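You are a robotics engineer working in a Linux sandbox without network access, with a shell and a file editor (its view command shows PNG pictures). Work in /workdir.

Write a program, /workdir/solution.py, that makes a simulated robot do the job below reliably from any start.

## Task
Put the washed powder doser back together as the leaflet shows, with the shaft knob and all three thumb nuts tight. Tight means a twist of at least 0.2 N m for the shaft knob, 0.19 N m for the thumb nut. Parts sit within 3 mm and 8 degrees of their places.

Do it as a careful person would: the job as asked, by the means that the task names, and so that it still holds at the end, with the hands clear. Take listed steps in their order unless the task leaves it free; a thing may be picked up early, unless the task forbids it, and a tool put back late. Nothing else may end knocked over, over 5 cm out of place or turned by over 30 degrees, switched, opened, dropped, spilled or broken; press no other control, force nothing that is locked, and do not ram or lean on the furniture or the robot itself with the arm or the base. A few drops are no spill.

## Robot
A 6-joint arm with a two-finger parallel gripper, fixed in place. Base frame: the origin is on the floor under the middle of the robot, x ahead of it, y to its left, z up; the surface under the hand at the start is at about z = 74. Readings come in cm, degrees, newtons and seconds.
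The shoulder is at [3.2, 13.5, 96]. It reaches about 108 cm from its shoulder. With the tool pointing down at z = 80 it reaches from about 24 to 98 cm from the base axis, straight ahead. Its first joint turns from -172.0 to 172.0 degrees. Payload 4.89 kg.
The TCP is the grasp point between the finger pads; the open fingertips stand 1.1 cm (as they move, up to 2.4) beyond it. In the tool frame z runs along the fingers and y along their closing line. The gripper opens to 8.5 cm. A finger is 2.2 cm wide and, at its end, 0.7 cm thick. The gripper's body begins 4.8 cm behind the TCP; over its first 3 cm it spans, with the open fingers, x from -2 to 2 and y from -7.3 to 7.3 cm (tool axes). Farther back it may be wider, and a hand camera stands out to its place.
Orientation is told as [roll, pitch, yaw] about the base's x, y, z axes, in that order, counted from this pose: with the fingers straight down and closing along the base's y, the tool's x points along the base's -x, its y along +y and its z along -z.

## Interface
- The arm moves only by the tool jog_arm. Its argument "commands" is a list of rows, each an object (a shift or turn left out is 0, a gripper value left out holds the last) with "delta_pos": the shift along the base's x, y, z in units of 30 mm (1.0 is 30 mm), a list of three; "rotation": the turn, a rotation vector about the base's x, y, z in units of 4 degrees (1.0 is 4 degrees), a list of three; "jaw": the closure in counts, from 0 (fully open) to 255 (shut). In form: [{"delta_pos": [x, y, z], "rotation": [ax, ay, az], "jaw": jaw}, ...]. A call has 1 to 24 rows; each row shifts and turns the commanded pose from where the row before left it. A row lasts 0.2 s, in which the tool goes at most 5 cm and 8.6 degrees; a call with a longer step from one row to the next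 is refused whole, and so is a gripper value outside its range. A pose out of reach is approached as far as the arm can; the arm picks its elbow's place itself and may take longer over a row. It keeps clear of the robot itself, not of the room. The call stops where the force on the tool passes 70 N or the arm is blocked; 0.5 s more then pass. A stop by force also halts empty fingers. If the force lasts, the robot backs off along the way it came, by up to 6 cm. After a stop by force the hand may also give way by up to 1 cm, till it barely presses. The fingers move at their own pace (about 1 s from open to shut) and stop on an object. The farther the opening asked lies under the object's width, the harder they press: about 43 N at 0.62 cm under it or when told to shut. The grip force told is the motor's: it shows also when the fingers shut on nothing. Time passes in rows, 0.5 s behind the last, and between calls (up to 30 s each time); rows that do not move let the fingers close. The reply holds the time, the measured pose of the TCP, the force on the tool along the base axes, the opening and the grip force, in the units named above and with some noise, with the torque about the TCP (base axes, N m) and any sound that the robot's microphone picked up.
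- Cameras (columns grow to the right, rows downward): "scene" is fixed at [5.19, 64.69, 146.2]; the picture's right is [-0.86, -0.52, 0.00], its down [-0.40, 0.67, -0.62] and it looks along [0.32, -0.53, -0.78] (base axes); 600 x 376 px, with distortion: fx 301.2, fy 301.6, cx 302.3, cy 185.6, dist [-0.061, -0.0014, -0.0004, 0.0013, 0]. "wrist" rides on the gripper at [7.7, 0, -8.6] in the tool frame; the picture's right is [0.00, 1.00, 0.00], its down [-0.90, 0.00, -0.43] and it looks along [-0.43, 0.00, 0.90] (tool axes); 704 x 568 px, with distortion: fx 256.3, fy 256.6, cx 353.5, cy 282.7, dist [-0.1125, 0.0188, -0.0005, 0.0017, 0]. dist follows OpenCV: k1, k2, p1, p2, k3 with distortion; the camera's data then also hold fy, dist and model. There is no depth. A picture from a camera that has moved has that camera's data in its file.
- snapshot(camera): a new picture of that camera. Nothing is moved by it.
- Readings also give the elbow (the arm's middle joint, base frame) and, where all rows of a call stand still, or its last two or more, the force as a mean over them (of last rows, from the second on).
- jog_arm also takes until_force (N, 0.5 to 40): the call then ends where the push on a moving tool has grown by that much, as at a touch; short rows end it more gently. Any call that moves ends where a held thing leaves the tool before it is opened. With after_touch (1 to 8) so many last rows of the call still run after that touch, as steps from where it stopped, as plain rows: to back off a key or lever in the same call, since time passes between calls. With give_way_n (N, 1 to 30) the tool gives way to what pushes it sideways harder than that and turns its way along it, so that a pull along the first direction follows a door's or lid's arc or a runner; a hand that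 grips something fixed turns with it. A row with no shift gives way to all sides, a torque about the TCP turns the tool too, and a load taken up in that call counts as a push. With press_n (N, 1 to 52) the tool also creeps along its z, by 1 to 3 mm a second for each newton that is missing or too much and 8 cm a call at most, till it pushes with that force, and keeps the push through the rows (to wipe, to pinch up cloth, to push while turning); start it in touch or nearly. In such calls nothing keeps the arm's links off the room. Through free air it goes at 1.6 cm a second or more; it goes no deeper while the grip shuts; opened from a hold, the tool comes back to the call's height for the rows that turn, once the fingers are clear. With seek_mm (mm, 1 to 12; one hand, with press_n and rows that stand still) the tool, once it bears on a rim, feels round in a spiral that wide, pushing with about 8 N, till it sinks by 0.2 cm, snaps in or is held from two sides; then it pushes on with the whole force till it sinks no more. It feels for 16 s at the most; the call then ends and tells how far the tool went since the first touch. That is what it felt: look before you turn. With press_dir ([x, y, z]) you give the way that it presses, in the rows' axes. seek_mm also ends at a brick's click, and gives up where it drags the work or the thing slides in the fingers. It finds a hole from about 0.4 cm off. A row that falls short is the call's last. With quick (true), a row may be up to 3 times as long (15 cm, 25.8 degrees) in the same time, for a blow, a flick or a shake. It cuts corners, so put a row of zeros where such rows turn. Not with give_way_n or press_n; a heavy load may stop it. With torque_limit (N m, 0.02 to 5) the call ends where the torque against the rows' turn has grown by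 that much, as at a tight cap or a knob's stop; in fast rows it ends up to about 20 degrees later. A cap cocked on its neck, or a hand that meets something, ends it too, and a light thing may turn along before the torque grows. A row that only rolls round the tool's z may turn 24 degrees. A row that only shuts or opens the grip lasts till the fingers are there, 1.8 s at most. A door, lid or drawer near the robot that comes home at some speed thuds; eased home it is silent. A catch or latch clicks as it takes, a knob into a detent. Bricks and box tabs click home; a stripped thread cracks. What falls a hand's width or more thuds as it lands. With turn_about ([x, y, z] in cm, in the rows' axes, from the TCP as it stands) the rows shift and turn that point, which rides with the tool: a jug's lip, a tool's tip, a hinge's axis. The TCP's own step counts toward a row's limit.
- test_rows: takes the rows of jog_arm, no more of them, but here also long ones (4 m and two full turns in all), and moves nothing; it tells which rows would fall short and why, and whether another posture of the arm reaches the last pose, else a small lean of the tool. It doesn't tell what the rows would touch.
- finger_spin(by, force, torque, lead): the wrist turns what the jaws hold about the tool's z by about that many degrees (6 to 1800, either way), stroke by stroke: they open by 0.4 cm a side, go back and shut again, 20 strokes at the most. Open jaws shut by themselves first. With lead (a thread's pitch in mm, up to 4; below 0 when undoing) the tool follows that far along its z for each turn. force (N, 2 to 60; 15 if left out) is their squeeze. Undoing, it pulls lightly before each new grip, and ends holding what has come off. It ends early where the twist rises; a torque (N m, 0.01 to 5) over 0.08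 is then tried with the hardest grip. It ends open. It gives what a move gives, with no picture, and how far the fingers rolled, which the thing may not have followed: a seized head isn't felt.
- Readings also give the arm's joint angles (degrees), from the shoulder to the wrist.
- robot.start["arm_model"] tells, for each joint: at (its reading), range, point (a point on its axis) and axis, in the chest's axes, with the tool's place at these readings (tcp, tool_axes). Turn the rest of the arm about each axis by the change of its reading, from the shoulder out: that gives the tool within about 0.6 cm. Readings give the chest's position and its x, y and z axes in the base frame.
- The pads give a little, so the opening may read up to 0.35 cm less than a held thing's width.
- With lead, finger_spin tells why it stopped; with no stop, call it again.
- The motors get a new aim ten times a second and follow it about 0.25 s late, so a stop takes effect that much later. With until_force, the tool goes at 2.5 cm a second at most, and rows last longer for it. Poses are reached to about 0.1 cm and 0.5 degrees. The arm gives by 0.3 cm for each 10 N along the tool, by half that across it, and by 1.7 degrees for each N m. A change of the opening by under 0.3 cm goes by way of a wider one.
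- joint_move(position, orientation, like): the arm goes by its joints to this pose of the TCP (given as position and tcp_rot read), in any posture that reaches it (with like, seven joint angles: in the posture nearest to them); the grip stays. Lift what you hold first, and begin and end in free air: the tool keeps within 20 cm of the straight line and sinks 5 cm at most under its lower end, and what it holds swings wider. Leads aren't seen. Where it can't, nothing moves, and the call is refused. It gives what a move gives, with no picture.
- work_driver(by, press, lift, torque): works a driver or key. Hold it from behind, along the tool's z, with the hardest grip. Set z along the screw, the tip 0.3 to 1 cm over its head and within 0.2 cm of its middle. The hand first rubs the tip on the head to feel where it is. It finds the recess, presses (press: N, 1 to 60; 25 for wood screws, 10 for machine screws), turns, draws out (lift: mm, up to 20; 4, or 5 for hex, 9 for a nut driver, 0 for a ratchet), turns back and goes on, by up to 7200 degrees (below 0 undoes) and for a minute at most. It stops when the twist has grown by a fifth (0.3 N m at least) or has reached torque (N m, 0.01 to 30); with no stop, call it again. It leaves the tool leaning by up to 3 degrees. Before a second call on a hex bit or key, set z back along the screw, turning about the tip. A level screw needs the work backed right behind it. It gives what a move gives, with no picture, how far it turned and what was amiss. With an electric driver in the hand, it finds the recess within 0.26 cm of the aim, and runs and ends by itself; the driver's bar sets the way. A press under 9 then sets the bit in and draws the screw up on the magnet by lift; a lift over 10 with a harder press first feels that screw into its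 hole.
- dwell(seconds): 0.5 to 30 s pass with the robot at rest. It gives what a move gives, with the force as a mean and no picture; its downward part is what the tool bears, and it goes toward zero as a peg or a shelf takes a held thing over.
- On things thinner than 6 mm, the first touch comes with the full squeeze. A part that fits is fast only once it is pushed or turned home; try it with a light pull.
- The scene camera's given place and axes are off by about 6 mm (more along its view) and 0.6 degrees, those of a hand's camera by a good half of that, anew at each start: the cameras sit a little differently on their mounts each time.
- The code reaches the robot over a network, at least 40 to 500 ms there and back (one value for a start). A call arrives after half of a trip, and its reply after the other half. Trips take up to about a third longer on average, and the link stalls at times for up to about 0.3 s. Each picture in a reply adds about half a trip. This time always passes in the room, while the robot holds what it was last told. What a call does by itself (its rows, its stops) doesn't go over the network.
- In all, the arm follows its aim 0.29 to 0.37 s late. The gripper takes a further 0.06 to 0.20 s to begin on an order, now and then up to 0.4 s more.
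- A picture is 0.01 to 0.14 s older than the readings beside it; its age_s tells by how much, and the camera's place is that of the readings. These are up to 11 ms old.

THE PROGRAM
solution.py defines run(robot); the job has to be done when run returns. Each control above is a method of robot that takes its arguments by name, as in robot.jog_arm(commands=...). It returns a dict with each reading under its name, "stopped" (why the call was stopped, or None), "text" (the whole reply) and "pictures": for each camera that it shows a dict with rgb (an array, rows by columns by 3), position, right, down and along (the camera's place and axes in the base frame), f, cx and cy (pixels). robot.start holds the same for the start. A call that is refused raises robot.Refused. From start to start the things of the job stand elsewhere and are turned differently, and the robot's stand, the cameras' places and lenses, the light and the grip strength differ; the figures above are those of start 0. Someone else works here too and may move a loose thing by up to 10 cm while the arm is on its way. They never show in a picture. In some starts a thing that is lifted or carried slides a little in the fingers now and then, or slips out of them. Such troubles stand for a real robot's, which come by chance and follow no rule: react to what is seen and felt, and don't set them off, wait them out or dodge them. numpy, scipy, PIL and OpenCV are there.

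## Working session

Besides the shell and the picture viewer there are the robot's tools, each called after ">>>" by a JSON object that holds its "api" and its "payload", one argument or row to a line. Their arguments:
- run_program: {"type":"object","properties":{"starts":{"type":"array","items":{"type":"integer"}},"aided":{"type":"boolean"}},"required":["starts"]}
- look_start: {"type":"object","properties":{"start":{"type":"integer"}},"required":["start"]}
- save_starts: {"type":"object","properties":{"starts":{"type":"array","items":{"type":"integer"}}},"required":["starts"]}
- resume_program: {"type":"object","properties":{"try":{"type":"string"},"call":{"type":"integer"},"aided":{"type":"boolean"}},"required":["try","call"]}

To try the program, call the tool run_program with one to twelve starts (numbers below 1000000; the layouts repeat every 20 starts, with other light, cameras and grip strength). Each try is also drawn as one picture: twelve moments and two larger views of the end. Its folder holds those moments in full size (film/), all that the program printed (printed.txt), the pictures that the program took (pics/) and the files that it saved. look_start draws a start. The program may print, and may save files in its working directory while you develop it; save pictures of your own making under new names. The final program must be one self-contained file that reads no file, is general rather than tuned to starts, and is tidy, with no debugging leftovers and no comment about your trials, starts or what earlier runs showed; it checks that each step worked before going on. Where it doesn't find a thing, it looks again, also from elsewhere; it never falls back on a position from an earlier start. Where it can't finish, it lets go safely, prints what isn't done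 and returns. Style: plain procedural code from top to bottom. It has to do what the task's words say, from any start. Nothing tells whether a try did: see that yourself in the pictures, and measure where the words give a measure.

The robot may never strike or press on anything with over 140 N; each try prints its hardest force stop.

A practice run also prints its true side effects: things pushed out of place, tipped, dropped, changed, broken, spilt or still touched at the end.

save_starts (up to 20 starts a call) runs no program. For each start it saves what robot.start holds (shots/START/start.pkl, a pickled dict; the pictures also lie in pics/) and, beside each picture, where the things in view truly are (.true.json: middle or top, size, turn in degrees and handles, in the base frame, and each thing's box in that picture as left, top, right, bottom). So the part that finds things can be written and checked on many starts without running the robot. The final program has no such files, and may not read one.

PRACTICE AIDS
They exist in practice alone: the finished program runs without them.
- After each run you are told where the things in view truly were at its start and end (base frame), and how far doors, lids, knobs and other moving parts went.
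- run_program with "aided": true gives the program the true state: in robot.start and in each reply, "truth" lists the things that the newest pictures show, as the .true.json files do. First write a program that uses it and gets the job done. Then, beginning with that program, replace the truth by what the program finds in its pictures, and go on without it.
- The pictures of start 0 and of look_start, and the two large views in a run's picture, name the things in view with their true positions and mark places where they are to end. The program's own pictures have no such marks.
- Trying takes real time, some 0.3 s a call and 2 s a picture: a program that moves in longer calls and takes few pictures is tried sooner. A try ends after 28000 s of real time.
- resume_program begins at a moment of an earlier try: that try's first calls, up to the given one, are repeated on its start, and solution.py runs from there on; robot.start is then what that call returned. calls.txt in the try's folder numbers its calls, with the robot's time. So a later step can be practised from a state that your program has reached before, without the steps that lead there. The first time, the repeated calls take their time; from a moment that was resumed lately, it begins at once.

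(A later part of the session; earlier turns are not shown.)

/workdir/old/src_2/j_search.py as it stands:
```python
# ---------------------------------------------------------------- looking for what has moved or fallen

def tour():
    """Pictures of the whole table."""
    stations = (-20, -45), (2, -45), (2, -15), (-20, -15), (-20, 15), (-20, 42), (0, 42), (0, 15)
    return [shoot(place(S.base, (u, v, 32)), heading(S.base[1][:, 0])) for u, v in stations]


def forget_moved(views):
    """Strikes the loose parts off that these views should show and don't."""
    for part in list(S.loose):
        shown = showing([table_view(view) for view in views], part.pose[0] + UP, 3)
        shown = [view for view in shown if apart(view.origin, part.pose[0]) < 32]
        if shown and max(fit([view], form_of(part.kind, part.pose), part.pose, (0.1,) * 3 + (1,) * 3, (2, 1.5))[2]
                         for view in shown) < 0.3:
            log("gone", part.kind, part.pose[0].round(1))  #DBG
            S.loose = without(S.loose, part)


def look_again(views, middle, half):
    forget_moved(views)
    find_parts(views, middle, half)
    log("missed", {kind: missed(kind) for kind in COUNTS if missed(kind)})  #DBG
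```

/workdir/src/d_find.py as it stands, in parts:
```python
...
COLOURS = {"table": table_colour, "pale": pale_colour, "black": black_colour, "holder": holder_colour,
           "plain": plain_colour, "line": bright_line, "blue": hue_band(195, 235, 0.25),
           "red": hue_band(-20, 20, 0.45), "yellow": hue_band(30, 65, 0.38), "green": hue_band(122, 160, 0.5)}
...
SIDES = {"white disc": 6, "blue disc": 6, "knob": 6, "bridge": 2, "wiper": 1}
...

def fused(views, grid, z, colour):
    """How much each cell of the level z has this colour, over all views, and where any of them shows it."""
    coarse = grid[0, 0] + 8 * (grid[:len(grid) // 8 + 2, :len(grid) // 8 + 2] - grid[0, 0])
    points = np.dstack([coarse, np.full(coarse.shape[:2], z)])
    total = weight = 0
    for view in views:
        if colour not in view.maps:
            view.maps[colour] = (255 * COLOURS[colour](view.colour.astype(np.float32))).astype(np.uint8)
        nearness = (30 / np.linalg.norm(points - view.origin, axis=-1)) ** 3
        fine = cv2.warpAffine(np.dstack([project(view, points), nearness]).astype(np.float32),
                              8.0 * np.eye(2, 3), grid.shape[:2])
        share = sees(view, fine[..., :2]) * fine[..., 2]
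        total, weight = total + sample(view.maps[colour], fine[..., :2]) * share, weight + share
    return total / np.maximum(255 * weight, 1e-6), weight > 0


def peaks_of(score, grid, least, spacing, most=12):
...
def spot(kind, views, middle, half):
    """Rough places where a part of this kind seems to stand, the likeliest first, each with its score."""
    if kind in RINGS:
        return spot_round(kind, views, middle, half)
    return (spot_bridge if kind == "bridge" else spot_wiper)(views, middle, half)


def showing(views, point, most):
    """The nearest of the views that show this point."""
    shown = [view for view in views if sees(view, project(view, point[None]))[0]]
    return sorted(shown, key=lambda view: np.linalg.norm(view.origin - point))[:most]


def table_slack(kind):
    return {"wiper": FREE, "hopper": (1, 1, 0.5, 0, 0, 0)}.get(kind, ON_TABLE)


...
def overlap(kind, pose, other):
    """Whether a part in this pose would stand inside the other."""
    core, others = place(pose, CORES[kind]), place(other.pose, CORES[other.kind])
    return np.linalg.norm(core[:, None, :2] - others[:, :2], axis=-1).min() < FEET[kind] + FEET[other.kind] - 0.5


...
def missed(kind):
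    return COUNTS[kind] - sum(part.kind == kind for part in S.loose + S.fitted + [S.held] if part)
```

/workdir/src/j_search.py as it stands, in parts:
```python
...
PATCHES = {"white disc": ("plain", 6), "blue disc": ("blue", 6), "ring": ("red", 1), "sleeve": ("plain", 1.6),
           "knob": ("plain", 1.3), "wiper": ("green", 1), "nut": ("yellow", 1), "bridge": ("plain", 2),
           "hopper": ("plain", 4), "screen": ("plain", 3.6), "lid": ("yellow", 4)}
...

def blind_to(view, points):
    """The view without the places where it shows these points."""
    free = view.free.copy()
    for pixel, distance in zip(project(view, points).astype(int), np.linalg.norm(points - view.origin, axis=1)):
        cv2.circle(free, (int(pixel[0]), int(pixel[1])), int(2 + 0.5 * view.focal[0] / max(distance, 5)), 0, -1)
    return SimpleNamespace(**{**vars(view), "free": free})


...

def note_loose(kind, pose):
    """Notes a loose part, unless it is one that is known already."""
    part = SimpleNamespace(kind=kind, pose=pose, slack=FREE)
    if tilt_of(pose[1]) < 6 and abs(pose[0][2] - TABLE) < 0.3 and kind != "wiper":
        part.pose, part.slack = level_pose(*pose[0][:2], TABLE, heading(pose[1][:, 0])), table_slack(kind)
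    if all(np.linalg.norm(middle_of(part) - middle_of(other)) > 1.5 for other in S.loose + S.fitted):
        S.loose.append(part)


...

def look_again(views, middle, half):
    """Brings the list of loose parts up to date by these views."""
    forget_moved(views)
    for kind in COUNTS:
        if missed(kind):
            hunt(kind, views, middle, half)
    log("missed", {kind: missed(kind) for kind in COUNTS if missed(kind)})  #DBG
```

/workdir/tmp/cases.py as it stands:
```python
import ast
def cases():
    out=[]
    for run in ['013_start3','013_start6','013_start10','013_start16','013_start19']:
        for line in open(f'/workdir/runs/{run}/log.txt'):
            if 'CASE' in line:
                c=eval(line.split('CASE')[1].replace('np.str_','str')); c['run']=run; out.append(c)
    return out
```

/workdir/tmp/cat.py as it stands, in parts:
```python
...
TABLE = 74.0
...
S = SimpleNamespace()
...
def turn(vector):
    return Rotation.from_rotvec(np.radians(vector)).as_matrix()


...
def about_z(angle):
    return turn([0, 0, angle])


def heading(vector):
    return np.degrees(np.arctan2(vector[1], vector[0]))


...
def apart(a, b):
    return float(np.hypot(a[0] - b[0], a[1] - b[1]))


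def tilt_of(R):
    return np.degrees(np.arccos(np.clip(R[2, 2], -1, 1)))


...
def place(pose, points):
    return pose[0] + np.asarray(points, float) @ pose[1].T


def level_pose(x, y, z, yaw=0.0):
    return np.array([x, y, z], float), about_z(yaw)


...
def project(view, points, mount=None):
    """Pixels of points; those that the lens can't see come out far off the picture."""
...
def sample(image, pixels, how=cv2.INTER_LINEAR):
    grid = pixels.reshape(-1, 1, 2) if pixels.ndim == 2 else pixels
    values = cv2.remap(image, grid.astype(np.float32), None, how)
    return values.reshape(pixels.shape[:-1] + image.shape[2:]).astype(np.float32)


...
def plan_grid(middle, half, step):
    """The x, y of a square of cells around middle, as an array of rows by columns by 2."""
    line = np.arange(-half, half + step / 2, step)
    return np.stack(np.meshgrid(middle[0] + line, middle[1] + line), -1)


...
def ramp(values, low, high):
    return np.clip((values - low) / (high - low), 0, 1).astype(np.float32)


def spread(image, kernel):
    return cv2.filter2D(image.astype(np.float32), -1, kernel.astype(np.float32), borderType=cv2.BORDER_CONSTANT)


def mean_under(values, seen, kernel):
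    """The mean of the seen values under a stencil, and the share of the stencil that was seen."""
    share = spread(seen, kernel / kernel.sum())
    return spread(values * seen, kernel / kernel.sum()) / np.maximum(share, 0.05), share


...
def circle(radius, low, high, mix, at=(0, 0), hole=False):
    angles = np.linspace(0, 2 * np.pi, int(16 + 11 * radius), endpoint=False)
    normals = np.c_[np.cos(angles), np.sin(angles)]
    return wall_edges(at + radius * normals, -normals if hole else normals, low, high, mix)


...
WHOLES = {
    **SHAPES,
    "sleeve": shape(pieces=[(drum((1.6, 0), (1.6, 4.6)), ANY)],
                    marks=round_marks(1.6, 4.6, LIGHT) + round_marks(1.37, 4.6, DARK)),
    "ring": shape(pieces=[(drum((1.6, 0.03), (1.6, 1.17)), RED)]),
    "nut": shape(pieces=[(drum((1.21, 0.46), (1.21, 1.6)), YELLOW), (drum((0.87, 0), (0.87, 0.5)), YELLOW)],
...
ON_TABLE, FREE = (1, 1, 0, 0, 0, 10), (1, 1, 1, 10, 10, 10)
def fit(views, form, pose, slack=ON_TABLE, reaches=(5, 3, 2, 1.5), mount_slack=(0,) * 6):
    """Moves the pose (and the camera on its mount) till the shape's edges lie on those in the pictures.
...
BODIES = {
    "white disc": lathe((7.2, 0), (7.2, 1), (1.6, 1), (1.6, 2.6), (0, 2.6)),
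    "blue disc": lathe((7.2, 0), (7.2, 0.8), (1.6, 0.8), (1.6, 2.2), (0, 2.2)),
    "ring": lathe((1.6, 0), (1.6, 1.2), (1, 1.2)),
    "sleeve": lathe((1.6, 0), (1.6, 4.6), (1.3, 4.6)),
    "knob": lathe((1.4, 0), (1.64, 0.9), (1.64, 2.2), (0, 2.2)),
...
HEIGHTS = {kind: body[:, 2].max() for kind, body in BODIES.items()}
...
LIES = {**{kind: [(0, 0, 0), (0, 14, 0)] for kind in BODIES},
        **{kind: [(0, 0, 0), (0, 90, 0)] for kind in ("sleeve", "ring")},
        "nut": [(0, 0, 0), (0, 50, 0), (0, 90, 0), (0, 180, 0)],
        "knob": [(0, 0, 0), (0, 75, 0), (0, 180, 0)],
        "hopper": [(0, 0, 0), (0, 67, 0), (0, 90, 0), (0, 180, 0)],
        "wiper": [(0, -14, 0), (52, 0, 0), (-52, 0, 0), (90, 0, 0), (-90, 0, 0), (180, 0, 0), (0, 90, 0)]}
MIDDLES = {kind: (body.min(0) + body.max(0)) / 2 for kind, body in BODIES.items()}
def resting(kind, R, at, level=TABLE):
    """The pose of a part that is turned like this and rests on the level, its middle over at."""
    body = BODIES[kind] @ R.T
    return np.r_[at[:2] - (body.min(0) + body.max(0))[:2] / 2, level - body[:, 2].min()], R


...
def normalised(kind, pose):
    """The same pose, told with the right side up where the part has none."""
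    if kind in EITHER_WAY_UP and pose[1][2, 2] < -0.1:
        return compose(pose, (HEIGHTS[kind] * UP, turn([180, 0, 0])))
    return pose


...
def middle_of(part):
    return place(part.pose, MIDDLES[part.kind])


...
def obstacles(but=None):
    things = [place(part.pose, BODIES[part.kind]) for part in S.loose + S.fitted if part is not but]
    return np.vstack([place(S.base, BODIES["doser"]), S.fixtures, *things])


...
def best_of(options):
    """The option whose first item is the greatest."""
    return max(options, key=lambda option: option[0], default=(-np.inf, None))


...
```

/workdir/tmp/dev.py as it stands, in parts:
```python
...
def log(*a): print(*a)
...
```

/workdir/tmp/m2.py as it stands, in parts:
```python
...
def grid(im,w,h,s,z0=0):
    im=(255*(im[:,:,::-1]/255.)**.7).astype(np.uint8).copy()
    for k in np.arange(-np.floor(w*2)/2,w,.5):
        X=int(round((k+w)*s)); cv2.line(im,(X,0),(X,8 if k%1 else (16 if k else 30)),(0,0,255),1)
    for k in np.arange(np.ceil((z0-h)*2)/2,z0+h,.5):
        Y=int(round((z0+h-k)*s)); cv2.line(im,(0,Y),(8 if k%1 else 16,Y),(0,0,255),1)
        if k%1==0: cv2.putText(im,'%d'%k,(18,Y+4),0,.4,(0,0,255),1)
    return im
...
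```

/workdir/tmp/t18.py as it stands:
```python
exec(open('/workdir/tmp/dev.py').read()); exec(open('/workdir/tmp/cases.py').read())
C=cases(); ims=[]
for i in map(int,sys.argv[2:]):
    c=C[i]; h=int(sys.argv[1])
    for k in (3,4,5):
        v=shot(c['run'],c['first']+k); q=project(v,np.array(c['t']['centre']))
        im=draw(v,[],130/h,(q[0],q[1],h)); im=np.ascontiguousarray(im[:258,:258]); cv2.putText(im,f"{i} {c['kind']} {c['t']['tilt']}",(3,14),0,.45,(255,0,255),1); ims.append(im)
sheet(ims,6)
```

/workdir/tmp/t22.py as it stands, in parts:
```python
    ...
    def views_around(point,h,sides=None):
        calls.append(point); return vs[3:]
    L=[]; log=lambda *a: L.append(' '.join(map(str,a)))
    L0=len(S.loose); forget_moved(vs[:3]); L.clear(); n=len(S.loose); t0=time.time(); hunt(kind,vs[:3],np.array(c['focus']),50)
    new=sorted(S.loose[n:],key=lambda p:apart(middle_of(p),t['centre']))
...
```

```bash
cd /workdir; python3 - <<'E'
p='src/d_find.py'; s=open(p).read()
s=s.replace('''def fused(views, grid, z, colour):''','''def colour_map(view, colour):
    """0 to 255 for how much each pixel has this colour."""
    if colour not in view.maps:
        view.maps[colour] = (255 * COLOURS[colour](view.colour.astype(np.float32))).astype(np.uint8)
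    return view.maps[colour]


def fused(views, grid, z, colour):''')
s=s.replace('''        if colour not in view.maps:
            view.maps[colour] = (255 * COLOURS[colour](view.colour.astype(np.float32))).astype(np.uint8)
        nearness''','''        nearness''')
s=s.replace("sample(view.maps[colour], fine","sample(colour_map(view, colour), fine")
open(p,'w').write(s)
p='src/j_search.py'; s=open(p).read()
a=s.index('def blind_to'); b=s.index('def note_loose')
s=s[:a]+'''def blinded(views, kind):
    """The views without the known things that have this part's colour."""
    colour, result = PATCHES[kind][0], []
    alike = [place(part.pose, BODIES[part.kind]) for part in S.loose + S.fitted if PATCHES[part.kind][0] == colour]
    known = obstacles() if colour == "plain" else np.vstack([S.fixtures[S.fixtures[:, 2] > TABLE + 3.7], *alike])
    for view in views:
        free, sizes = view.free.copy(), 2 + 0.5 * view.focal[0] / np.linalg.norm(known - view.origin, axis=1)
        for (x, y), size in zip(project(view, known), sizes):
            cv2.circle(free, (int(x), int(y)), int(size), 0, -1)
        result.append(SimpleNamespace(**{**vars(view), "free": free}))
    return result


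def strange_patches(kind, views, middle, half):
    """Places where something has this part's colour and isn't one of the known things, the likeliest first."""
    (colour, radius), views, grid = PATCHES[kind], blinded(views, kind), plan_grid(middle, half, 0.4)
    far = np.linalg.norm(plan_grid((0, 0), 0.4 * round(radius * 3.5 + 7), 0.4), axis=-1)
    levels, scores = TABLE + min(radius, HEIGHTS[kind] / 2) + np.array([0, 1.5, 3, 4.5, 6.5]), []
    for z in levels:
        values, seen = fused(views, grid, z, colour)
        inside, share = mean_under(values, seen, far < radius)
        around = spread(values, far > 1.4 * radius + 1) / (far > 1.4 * radius + 1).sum()
        scores.append((inside - around) * ramp(share, 0.2, 0.9) - 0.02 * (z - levels[0]))
    score = np.max(scores, 0) * (S.table.find_simplex(grid) >= 0)
    return [np.r_[grid[cell], levels[np.argmax(scores, 0)[cell]]]
            for _, cell in peaks_of(score, grid, 0.3, max(3, 1.5 * radius), 6)]


def likely_lies(kind, views, point):
    """For each lie of a part near this point, the middles and turns with which most of it falls on its colour."""
    (colour, radius), body = PATCHES[kind], BODIES[kind][::len(BODIES[kind]) // 70] - MIDDLES[kind]
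    maps = [np.where(view.free > 0, colour_map(view, colour), np.uint8(150)) for view in blinded(views, kind)]
    spots, found = plan_grid(point, 0.6 * radius + 0.6, 0.1 * radius + 0.1).reshape(-1, 2), []
    for lie in LIES[kind]:
        options = []
        for yaw in range(0, 360, 20) if lie[1] % 180 or kind in ("wiper", "bridge") else (0, 20, 40):
            R = about_z(yaw) @ turn(lie)
            lowest = place(resting(kind, R, point), MIDDLES[kind])[2]
            middles = np.c_[spots, np.full(len(spots), lowest if point[2] < lowest + 1 else point[2])]
            scores = sum(sample(values, project(view, middles[:, None] + body @ R.T)).mean(1)
                         for view, values in zip(views, maps))
            options.append((scores.max(), (middles[scores > scores.max() - 3].mean(0), R)))
        found += [option for _, option in sorted(options, key=lambda option: -option[0])[:4]]
    return found


def rate_lie(kind, views, middle, R):
    """Fits a part that has its middle here and is turned like this: its support, less if it floats, and its pose."""
    pose, _, support, count = fit(views, WHOLES[kind], (middle - R @ MIDDLES[kind], R), (1, 1, 1, 20, 20, 20),
                                  (9, 6, 4, 3, 2, 1.5))
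    gap = place(pose, BODIES[kind])[:, 2].min() - TABLE
    return support * min(1, count / 50) - 0.3 * np.clip(gap - 0.15, 0, 0.3) - 0.5 * max(0, -gap - 0.15), pose


def recognise(kind, views, middle, R):
    """How a part lies that is seen about here: the support that the pictures give it, and its pose."""
    options = [rate_lie(kind, views, *guess) for guess in [(middle, R)] + likely_lies(kind, views, middle)]
    rolls = [(0, 0, 0), (180, 0, 0)] + [(0, 0, 20), (0, 0, 40)] * (SIDES.get(kind) == 6)
    rolls += [(90, 0, 0), (-90, 0, 0), (0, 0, 180), (0, 180, 0)] * (kind == "wiper")
    for (_, pose), roll in product(sorted(options, key=lambda option: -option[0])[:3], rolls):
        options.append(rate_lie(kind, views, place(pose, MIDDLES[kind]), pose[1] @ turn(roll)))
    support, pose = best_of(options)
    log("recognise", kind, middle.round(1), "->", place(pose, MIDDLES[kind]).round(1), "tilt", round(tilt_of(pose[1])), round(support, 2))  #DBG
    return support, normalised(kind, pose)


'''+s[b:]
a=s.index('def note_loose'); b=s.index('def look_again')
s=s[:a]+'''def inspect(kind, rough):
    """Looks closely at what seems to be a part of this kind, and notes it as loose if it is one, and a new one."""
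    middle = place(rough, MIDDLES[kind])
    support, pose = recognise(kind, views_around(middle, 16 + 2 * PATCHES[kind][1]), middle, rough[1])
    part = SimpleNamespace(kind=kind, pose=pose, slack=FREE)
    if tilt_of(pose[1]) < 8 and abs(pose[0][2] - TABLE) < 0.3 and kind != "wiper":
        part.pose, part.slack = level_pose(*pose[0][:2], TABLE, heading(pose[1][:, 0])), table_slack(kind)
    if support > 0.5 and all(np.linalg.norm(middle_of(part) - middle_of(other)) > 1.5 for other in S.loose + S.fitted):
        S.loose.append(part)


def hunt(kind, views, middle, half):
    """Follows up all that these views show of a part that is missed, the surest signs first."""
    upright = [(place(pose, MIDDLES[kind]), pose[1]) for _, pose in spot(kind, views, middle, half)
               if not any(overlap(kind, pose, part) for part in S.loose + S.fitted)]
    doubts = []
    for point, R in upright[:4] + [(point, np.eye(3)) for point in strange_patches(kind, views, middle, half)]:
        if missed(kind):
            support, pose = recognise(kind, showing(views, point, 3), point, R)
            if support > 0.7:
                inspect(kind, pose)
            elif support > 0.37:
                doubts.append((support, pose))
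    for _, pose in sorted(doubts, key=lambda doubt: -doubt[0])[:3]:
        if missed(kind):
            inspect(kind, pose)


'''+s[b:]
open(p,'w').write(s)
p='tmp/t22.py'; s=open(p).read()
s=s.replace("calls.append(point); return vs[3:]","calls.append(point); return vs[3:] if apart(point,t['centre'])<5 else vs[:3]")
s=s.replace("L0=len(S.loose); forget_moved","[S.loose.append(SimpleNamespace(kind=k,pose=level_pose(0,900,74),slack=FREE)) for k in []]; forget_moved")
open(p,'w').write(s)
E
(python3 tmp/t22.py $(seq 0 2 46) > tmp/o1.txt 2>&1 & python3 tmp/t22.py $(seq 1 2 46) > tmp/o2.txt 2>&1; wait); cat tmp/o1.txt tmp/o2.txt | sed 's/array//'
```

```text
0 sleeve 90 OK [(([-0.07, -0.04,  0.03]), 90, True)] ['0.5', '0.24', '0.16', '0.22', '0.21', '0.4', '0.73'] 1 6.5s
2 knob 0 OK [(([0.03, 0.02, 0.  ]), 0, False)] ['0.87', '0.82'] 1 6.7s
4 wiper 90 OK [(([0.02, 0.02, 0.12]), 89, True)] ['0.79', '0.68'] 1 6.0s
6 sleeve 90 OK [(([-0.05,  0.02,  0.07]), 88, True), (array([3.51, 8.08, 0.21]), 93, True)] ['0.15', '0.91', '0.86', '0.83', '0.82'] 2 6.5s
8 screen 3 OK [(([ 0.01,  0.07, -0.2 ]), 0, False)] ['1.0', '1.0'] 1 3.3s
10 sleeve 90 OK [(([-0.02,  0.01,  0.03]), 90, True)] ['0.84', '0.84'] 1 4.8s
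12 ring 90 OK [(([-0.03, -0.03,  0.02]), 90, True)] ['0.99', '1.0'] 1 2.9s
14 sleeve 90 OK [(([-0.04, -0.  ,  0.02]), 90, True), (array([-10.11,   4.5 ,   0.7 ]), 0, False)] ['0.84', '0.83', '0.89', '0.88'] 2 7.1s
16 nut 0 OK [(([-0.  , -0.07,  0.  ]), 0, False), (array([21.76,  0.95,  0.  ]), 0, False), (array([ 29.32, -14.8 ,   0.35]), 91, True)] ['0.87', '0.9', '0.9', '0.84', '0.88', '0.87'] 3 11.1s
18 blue disc 0 OK [(([-0.08, -0.02,  0.  ]), 0, False)] ['0.98', '0.96'] 1 5.9s
20 sleeve 0 OK [(([-0.01,  0.07,  0.  ]), 0, False)] ['0.86', '0.75'] 1 6.6s
22 knob 73 BAD [(([46.92,  6.76, -0.1 ]), 63, True)] ['0.26', '0.29', '0.44', '0.49', '0.37', '0.49', '0.14', '0.35', '0.48', '0.55'] 3 21.0s
    true
      [68.1, -3.9, 75.6]
      focus
      [67.6, -7.3, 74.0]
      recognise knob [33.3 -7.  75.1] -> [31.8 -5.9 75.2] tilt 4 0.26
      recognise knob [ 32.8 -34.1  75.1] -> [ 33.4 -32.8  75.3] tilt 26 0.29
      recognise knob [115.2   4.3  75.1] -> [116.4   3.3  75.4] tilt 166 0.44
      recognise knob [68.4 -3.7 75.1] -> [67.7 -3.9 75.6] tilt 15 0.49
      recognise knob [ 18.8 -21.7  75.1] -> [ 19.7 -21.2  75.5] tilt 85 0.37
      recognise knob [100.4   0.3  75.1] -> [101.2  -0.9  75.4] tilt 80 0.49
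      recognise knob [116.8   9.9  75.1] -> [118.8   8.6  75.6] tilt 71 0.14
      recognise knob [67.7 -3.9 75.6] -> [67.7 -3.9 75.6] tilt 13 0.35
      recognise knob [101.2  -0.9  75.4] -> [101.5  -1.1  75.4] tilt 85 0.48
      recognise knob [116.4   3.3  75.4] -> [115.    2.9  75.5] tilt 63 0.55
24 wiper 94 OK [(([ 0.05, -0.02, -0.08]), 92, True)] ['0.87', '0.76'] 1 6.1s
26 hopper 67 BAD [] ['0.36', '0.36', '0.19', '0.36', '0.31', '0.19'] 0 8.4s
    true
      [87.0, -44.5, 77.6]
      focus
      [56.6, -32.4, 74.0]
      recognise hopper [ 84.2 -44.4  78. ] -> [ 85.7 -45.   80.1] tilt 173 0.36
      recognise hopper [101.8   2.8  82.5] -> [104.4  -0.2  82.3] tilt 69 0.36
      recognise hopper [ 39.4 -78.8  82.5] -> [ 41.5 -80.7  83.4] tilt 87 0.19
      recognise hopper [96.6 -0.4 84.5] -> [98.7 -2.9 84.9] tilt 3 0.36
      recognise hopper [ 13. -28.  78.] -> [ 15.2 -26.3  79.7] tilt 176 0.31
      recognise hopper [46.6  6.4 78. ] -> [43.8  3.4 78.2] tilt 61 0.19
28 screen 0 OK [(([-0.02, -0.01,  0.  ]), 0, False)] ['0.97', '0.98'] 1 4.2s
30 knob 0 OK [(([ 0.01, -0.08,  0.  ]), 0, False)] ['0.94', '0.77'] 1 8.1s
32 sleeve 0 OK [(([-0.08, -0.03,  0.  ]), 0, False)] ['0.84', '0.85'] 1 6.3s
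34 sleeve 0 BAD [] ['0.88', '0.8', '0.26', '0.43', '0.37', '0.33', '0.15', '0.24', '0.22', '0.15', '0.07', '0.41', '0.36'] 3 18.2s
    true
      [73.7, -9.1, 76.3]
      focus
      [71.1, -13.8, 74.0]
      recognise sleeve [73.6 -9.2 76.3] -> [ 71.6 -12.   76.2] tilt 1 0.88
      recognise sleeve [ 71.6 -12.   76.2] -> [ 71.7 -12.   76.2] tilt 179 0.8
      recognise sleeve [58.8 -1.9 76.3] -> [60.  -0.7 76.4] tilt 148 0.26
      recognise sleeve [120.4  -8.   76.3] -> [121.1  -8.2  76.9] tilt 15 0.43
      recognise sleeve [60.3  2.  76.3] -> [60.9  1.9 76.4] tilt 12 0.37
      recognise sleeve [88.3  3.8 75.6] -> [90.1  4.2 76.3] tilt 72 0.33
      recognise sleeve [ 71.1 -62.2  80.1] -> [ 71.5 -64.2  80. ] tilt 104 0.15
      recognise sleeve [120.3   4.6  75.6] -> [122.5   4.3  75.6] tilt 93 0.24
      recognise sleeve [89.9 35.4 75.6] -> [90.4 37.3 75.5] tilt 91 0.22
      recognise sleeve [120.3   1.   77.1] -> [121.8   2.2  76.8] tilt 85 0.15
      recognise sleeve [ 70.3 -59.   82.1] -> [ 69.6 -59.9  82.9] tilt 17 0.07
      recognise sleeve [121.1  -8.2  76.9] -> [121.4  -8.   76.5] tilt 14 0.41
      recognise sleeve [60.9  1.9 76.4] -> [62.  0. 77.] tilt 78 0.36
36 blue disc 18 OK [(([-0.08, -0.08,  0.02]), 18, True)] ['0.95', '0.96'] 1 6.2s
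38 knob 0 OK [(([-0.16, -0.13,  0.  ]), 0, False)] ['0.47', '0.3', '0.45', '0.18', '0.56', '0.54', '0.38', '0.18', '0.2', '0.56'] 1 20.0s
40 wiper 129 OK [(([-0.02, -0.  ,  0.08]), 132, True)] ['0.8', '0.78'] 1 8.3s
42 nut 90 OK [(([ 0.09,  0.02, -0.05]), 90, True), (array([34.48,  9.29, -0.46]), 172, True)] ['0.75', '0.75', '0.9', '0.79'] 2 7.3s
44 hopper 67 OK [(([0.11, 0.  , 0.07]), 66, True)] ['0.28', '0.79', '0.83'] 1 11.7s
46 bridge 180 OK [(([ 0.05, -0.  ,  0.  ]), 0, False)] ['1.0', '1.0'] 1 6.5s
1 nut 50 OK [(([-0.  ,  0.08,  0.09]), 51, True)] ['0.37', '0.27', '0.04', '0.12', '0.14', '0.16', '0.61'] 1 6.5s
3 ring 0 OK [(([-0.02, -0.01,  0.04]), 3, True)] ['0.77', '0.81'] 1 2.8s
5 sleeve 90 OK [(([0.02, 0.01, 0.04]), 90, True)] ['0.92', '0.85'] 1 5.1s
7 hopper 67 BAD [(([-2.25, -1.09, -0.3 ]), 70, True)] ['0.26', '0.28', '0.19', '0.25', '0.19', '0.14', '0.37', '0.63'] 1 9.8s
    true
      [38.1, -79.8, 77.7]
      focus
      [56.4, -39.1, 74.0]
      recognise hopper [ 60.9 -12.3  79.6] -> [ 62.5 -14.7  80.2] tilt 174 0.26
      recognise hopper [ 37.6 -73.9  78. ] -> [ 37.3 -75.6  80.2] tilt 9 0.28
      recognise hopper [ 34.  -86.3  79.5] -> [ 32.9 -88.9  79.8] tilt 84 0.19
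      recognise hopper [ 14.8 -33.1  78. ] -> [ 16.2 -29.7  79.3] tilt 94 0.25
      recognise hopper [48.4  1.3 78. ] -> [46.1 -1.4 78.4] tilt 87 0.19
      recognise hopper [ 42.8 -86.3  82.5] -> [ 41.3 -89.2  83.4] tilt 12 0.14
      recognise hopper [ 30.  -81.5  79.5] -> [ 31.7 -83.9  79.7] tilt 10 0.37
      recognise hopper [ 31.7 -83.9  79.7] -> [ 35.8 -80.9  77.4] tilt 70 0.63
9 bridge 0 OK [(([0.01, 0.07, 0.  ]), 0, False)] ['0.96', '0.98'] 1 5.2s
11 knob 180 OK [(([ 0.01, -0.01, -0.04]), 179, True)] ['0.53', '0.34', '0.25', '0.4', '0.19', '0.58', '0.1', '0.15', '0.41', '0.27', '0.81'] 1 15.5s
13 wiper 90 OK [(([ 0.02, -0.04,  0.03]), 89, True)] ['0.7', '0.59'] 1 5.5s
15 sleeve 0 OK [(([0.03, 0.  , 0.  ]), 0, False), (array([  9.01, -10.45,   0.  ]), 0, False), (array([ -0.63, -21.64,  -0.68]), 91, True)] ['0.87', '0.87', '0.8', '0.75', '0.37', '0.81', '0.81'] 3 13.4s
17 hopper 0 OK [(([ 0.  , -0.04,  0.05]), 0, False)] ['0.87', '0.94'] 1 7.5s
19 screen 0 OK [(([-0.07,  0.01,  0.  ]), 0, False)] ['0.89', '0.99'] 1 3.6s
21 nut 0 OK [(([0.01, 0.04, 0.  ]), 0, False)] ['0.86', '0.85'] 1 4.6s
23 ring 0 OK [(([-0.05,  0.01,  0.  ]), 0, False)] ['0.9', '0.97'] 1 3.6s
25 sleeve 90 OK [(([ 0.05, -0.03,  0.03]), 89, True)] ['0.86', '0.87'] 1 6.5s
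27 lid 0 OK [(([-0.01,  0.04,  0.05]), 0, False)] ['1.0', '1.0'] 1 3.1s
29 sleeve 90 BAD [] ['0.09', '0.11', '0.13', '0.08', '0.12', '0.13'] 0 6.6s
    true
      [-92.4, 116.8, 1.6]
      focus
      [48.2, -12.0, 74.0]
      recognise sleeve [97.  17.6 78.6] -> [99.6 17.4 78.7] tilt 80 0.09
      recognise sleeve [95.8 14.8 80.1] -> [97.8 15.4 79.8] tilt 97 0.11
      recognise sleeve [87.4 37.2 75.6] -> [88.8 38.8 75.5] tilt 92 0.13
      recognise sleeve [ 73.  -60.4  82.1] -> [ 73.4 -58.7  81.2] tilt 96 0.08
      recognise sleeve [89.8 35.2 75.6] -> [91.  36.7 76.5] tilt 169 0.12
      recognise sleeve [97.4 12.  80.1] -> [99.8 12.1 80.3] tilt 93 0.13
31 wiper 51 OK [(([ 0.  , -0.05, -0.09]), 47, True)] ['0.84', '0.79'] 1 7.1s
33 nut 90 OK [(([-0.04, -0.1 , -0.02]), 90, True), (array([-1.91, 23.73, -0.29]), 174, True)] ['0.93', '0.95', '0.9', '0.92'] 2 8.1s
35 hopper 67 OK [(([-0.1 , -0.04,  0.03]), 67, True)] ['0.23', '0.82', '0.73'] 1 10.0s
37 sleeve 90 OK [(([ 0.07,  0.01, -0.01]), 89, True)] ['0.25', '0.24', '0.92', '0.85'] 1 9.7s
39 ring 0 OK [(([0.02, 0.01, 0.  ]), 0, False)] ['0.9', '0.97'] 1 4.6s
41 sleeve 90 BAD [] ['0.35', '0.3', '0.36', '0.31', '0.29', '0.21', '0.34'] 0 10.4s
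    true
      [58.4, -22.8, 75.6]
      focus
      [59.6, -29.6, 74.0]
      recognise sleeve [ 56.4 -61.5  76.3] -> [ 56.  -61.1  76.9] tilt 20 0.35
      recognise sleeve [ 58.  -22.8  75.6] -> [ 57.9 -23.2  76.6] tilt 7 0.3
      recognise sleeve [ 76.  -63.6  75.6] -> [ 76.5 -62.7  76.9] tilt 14 0.36
      recognise sleeve [ 32.4 -60.8  75.6] -> [ 30.2 -60.5  76.7] tilt 7 0.31
      recognise sleeve [86.8 17.2 75.6] -> [88.3 16.5 76.2] tilt 108 0.29
      recognise sleeve [83.2 13.2 78.6] -> [84.8 12.9 78.9] tilt 75 0.21
      recognise sleeve [ 13.2 -34.   75.6] -> [ 12.9 -33.2  76. ] tilt 81 0.34
43 sleeve 90 OK [(([0.06, 0.05, 0.01]), 90, True), (array([  4.83, -28.14,  -0.12]), 89, True)] ['0.9', '0.92', '0.97', '0.98'] 2 9.3s
45 lid 0 OK [(([-0.01,  0.05,  0.05]), 0, False)] ['1.0', '1.0'] 1 4.5s
```

```bash
cd /workdir; python3 - <<'E'
p='src/j_search.py'; s=open(p).read()
a=s.index('def likely_lies'); b=s.index('def hunt')
s=s[:a]+'''def guessed_lies(kind, views, point):
    """Middles and turns to try: every lie at this point, and those near it that cover the part's colour best."""
    (colour, radius), body = PATCHES[kind], BODIES[kind][::len(BODIES[kind]) // 70] - MIDDLES[kind]
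    maps = [np.where(view.free > 0, colour_map(view, colour), np.uint8(110)) for view in blinded(views, kind)]
    spots, guesses = plan_grid(point, 0.6 * radius + 0.6, 0.1 * radius + 0.1).reshape(-1, 2), []
    for lie in LIES[kind]:
        options = []
        for yaw in range(0, 360, 24) if lie[1] % 180 or kind in ("wiper", "bridge") else (0, 20, 40):
            R = about_z(yaw) @ turn(lie)
            lowest = place(resting(kind, R, point), MIDDLES[kind])[2]
            middles = np.c_[spots, np.full(len(spots), lowest if point[2] < lowest + 1 else point[2])]
            cover = sum(sample(values, project(view, middles[:, None] + body @ R.T)).mean(1)
                        for view, values in zip(views, maps))
            options.append((cover.max(), (middles[cover.argmax()], R)))
            guesses.append((middles.mean(0), R))
        guesses += [guess for _, guess in sorted(options, key=lambda option: -option[0])[:4]]
    return guesses


def rate_lie(kind, views, middle, R):
    """Fits a part that has its middle here and is turned like this: how well, if it is a new one, and its pose."""
    pose, _, support, count = fit(views, WHOLES[kind], (middle - R @ MIDDLES[kind], R), (1, 1, 1, 20, 20, 20),
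                                  (9, 6, 3.5, 2, 1.5))
    gap = place(pose, BODIES[kind])[:, 2].min() - TABLE
    new = all(np.linalg.norm(place(pose, MIDDLES[kind]) - middle_of(part)) > 1.2 for part in S.loose + S.fitted)
    return new * support * min(1, count / 50) - 0.3 * np.clip(gap - 0.15, 0, 0.3) - 0.5 * max(0, -gap - 0.15), pose


def recognise(kind, views, middle, R):
    """How a part lies that is seen about here: the support that the pictures give it, and its pose."""
    options = [rate_lie(kind, views, *guess) for guess in [(middle, R)] + guessed_lies(kind, views, middle)]
    rolls = [(0, 0, 0), (180, 0, 0)] + [(0, 0, 20), (0, 0, 40)] * (SIDES.get(kind) == 6)
    rolls += [(90, 0, 0), (-90, 0, 0), (0, 0, 180), (0, 180, 0)] * (kind == "wiper")
    for (_, pose), roll in product(sorted(options, key=lambda option: -option[0])[:3], rolls):
        options.append(rate_lie(kind, views, place(pose, MIDDLES[kind]), pose[1] @ turn(roll)))
    support, pose = best_of(options)
    log("recognise", kind, middle.round(1), "->", place(pose, MIDDLES[kind]).round(1), "tilt", round(tilt_of(pose[1])), round(support, 2))  #DBG
    return support, normalised(kind, pose)


def inspect(kind, pose):
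    """Looks closely at what seems to be a part of this kind, and notes it as loose if it is one."""
    middle = place(pose, MIDDLES[kind])
    views = views_around(middle, 16 + 2 * PATCHES[kind][1])
    support, pose = recognise(kind, views, middle, pose[1])
    if support < 0.7 and apart(place(pose, MIDDLES[kind]), middle) > 1:
        support, pose = recognise(kind, views, place(pose, MIDDLES[kind]), pose[1])
    part = SimpleNamespace(kind=kind, pose=pose, slack=FREE)
    if tilt_of(pose[1]) < 8 and abs(pose[0][2] - TABLE) < 0.3 and kind != "wiper":
        part.pose, part.slack = level_pose(*pose[0][:2], TABLE, heading(pose[1][:, 0])), table_slack(kind)
    if support > 0.5:
        S.loose.append(part)


'''+s[b:]
open(p,'w').write(s)
E
(python3 tmp/t22.py 0 22 26 34 38 2 > tmp/o1.txt 2>&1 & python3 tmp/t22.py 1 7 11 41 13 35 44 > tmp/o2.txt 2>&1; wait); cat tmp/o1.txt tmp/o2.txt | sed 's/array//'; python3 tmp/t18.py 38 38 30 22 11 >/dev/null
```

```text
0 sleeve 90 OK [(([-0.07, -0.04,  0.02]), 91, True)] ['0.53', '0.22', '0.34', '0.25', '0.22', '0.4', '0.77'] 1 9.5s
22 knob 73 OK [(([-0.01,  0.06,  0.  ]), 70, True)] ['0.28', '0.28', '0.42', '0.77', '0.71'] 1 14.4s
26 hopper 67 BAD [(([ 8.94, 42.28,  9.3 ]), 67, True)] ['0.33', '0.29', '0.18', '0.45', '0.47', '0.22', '0.41', '0.46', '0.52'] 2 29.2s
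    true
      [87.0, -44.5, 77.6]
      focus
      [56.6, -32.4, 74.0]
      recognise hopper [ 84.2 -44.4  78. ] -> [ 85.5 -44.9  80.2] tilt 175 0.33
      recognise hopper [101.8   2.8  82.5] -> [101.8   3.8  83.4] tilt 84 0.29
      recognise hopper [ 39.4 -78.8  82.5] -> [ 37.9 -76.2  83. ] tilt 71 0.18
      recognise hopper [96.6 -0.4 84.5] -> [96.5 -2.  86.6] tilt 67 0.45
      recognise hopper [ 13. -28.  78.] -> [ 13.5 -27.6  78.5] tilt 56 0.47
      recognise hopper [46.6  6.4 78. ] -> [46.3  5.8 77.6] tilt 68 0.22
      recognise hopper [ 13.5 -27.6  78.5] -> [ 13.  -28.6  78.7] tilt 89 0.41
      recognise hopper [ 13.  -28.6  78.7] -> [ 12.8 -28.8  78.8] tilt 91 0.46
      recognise hopper [96.5 -2.  86.6] -> [95.9 -2.2 86.9] tilt 67 0.52
34 sleeve 0 OK [(([-0.06, -0.11,  0.  ]), 0, False)] ['0.85', '0.85'] 1 7.4s
38 knob 0 OK [(([-0.17, -0.13,  0.  ]), 0, False)] ['0.48', '0.35', '0.42', '0.21', '0.57', '0.54', '0.36', '0.17', '0.37', '0.56'] 1 31.4s
2 knob 0 OK [(([0.03, 0.01, 0.  ]), 0, False)] ['0.87', '0.81'] 1 11.3s
1 nut 50 BAD [] ['0.31', '0.27', '0.1', '0.07', '0.17', '0.17'] 0 10.1s
    true
      [106.9, -4.6, 75.1]
      focus
      [79.3, -20.0, 74.0]
      recognise nut [106.1  -4.4  76.3] -> [106.6  -4.3  76.1] tilt 103 0.31
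      recognise nut [102.9  -5.2  81.3] -> [103.4  -5.6  81.6] tilt 167 0.27
      recognise nut [ 50.9 -53.6  74.8] -> [ 49.9 -53.1  75.2] tilt 91 0.1
      recognise nut [ 52.5 -58.8  74.8] -> [ 52.4 -57.8  75.4] tilt 89 0.07
      recognise nut [74.1 11.6 77.8] -> [74.7 10.6 78.9] tilt 122 0.17
      recognise nut [52.1  4.4 76.3] -> [52.1  3.7 75.9] tilt 4 0.17
7 hopper 67 OK [(([-0.03,  0.07,  0.07]), 66, True)] ['0.29', '0.31', '0.23', '0.28', '0.23', '0.16', '0.37', '0.75'] 1 20.2s
11 knob 180 OK [(([ 0.02, -0.01, -0.04]), 179, True)] ['0.6', '0.44', '0.35', '0.39', '0.25', '0.61', '0.11', '0.31', '0.44', '0.3', '0.8'] 1 26.3s
41 sleeve 90 OK [(([ 0.01,  0.01, -0.01]), 90, True)] ['0.34', '0.87', '0.93'] 1 8.0s
13 wiper 90 OK [(([ 0.02, -0.04,  0.04]), 89, True)] ['0.68', '0.85', '0.59', '0.59'] 1 31.5s
35 hopper 67 OK [(([-0.1 , -0.04,  0.03]), 67, True)] ['0.34', '0.82', '0.74'] 1 13.1s
44 hopper 67 OK [(([ 0.11, -0.  ,  0.07]), 66, True)] ['0.33', '0.79', '0.82'] 1 14.7s
```

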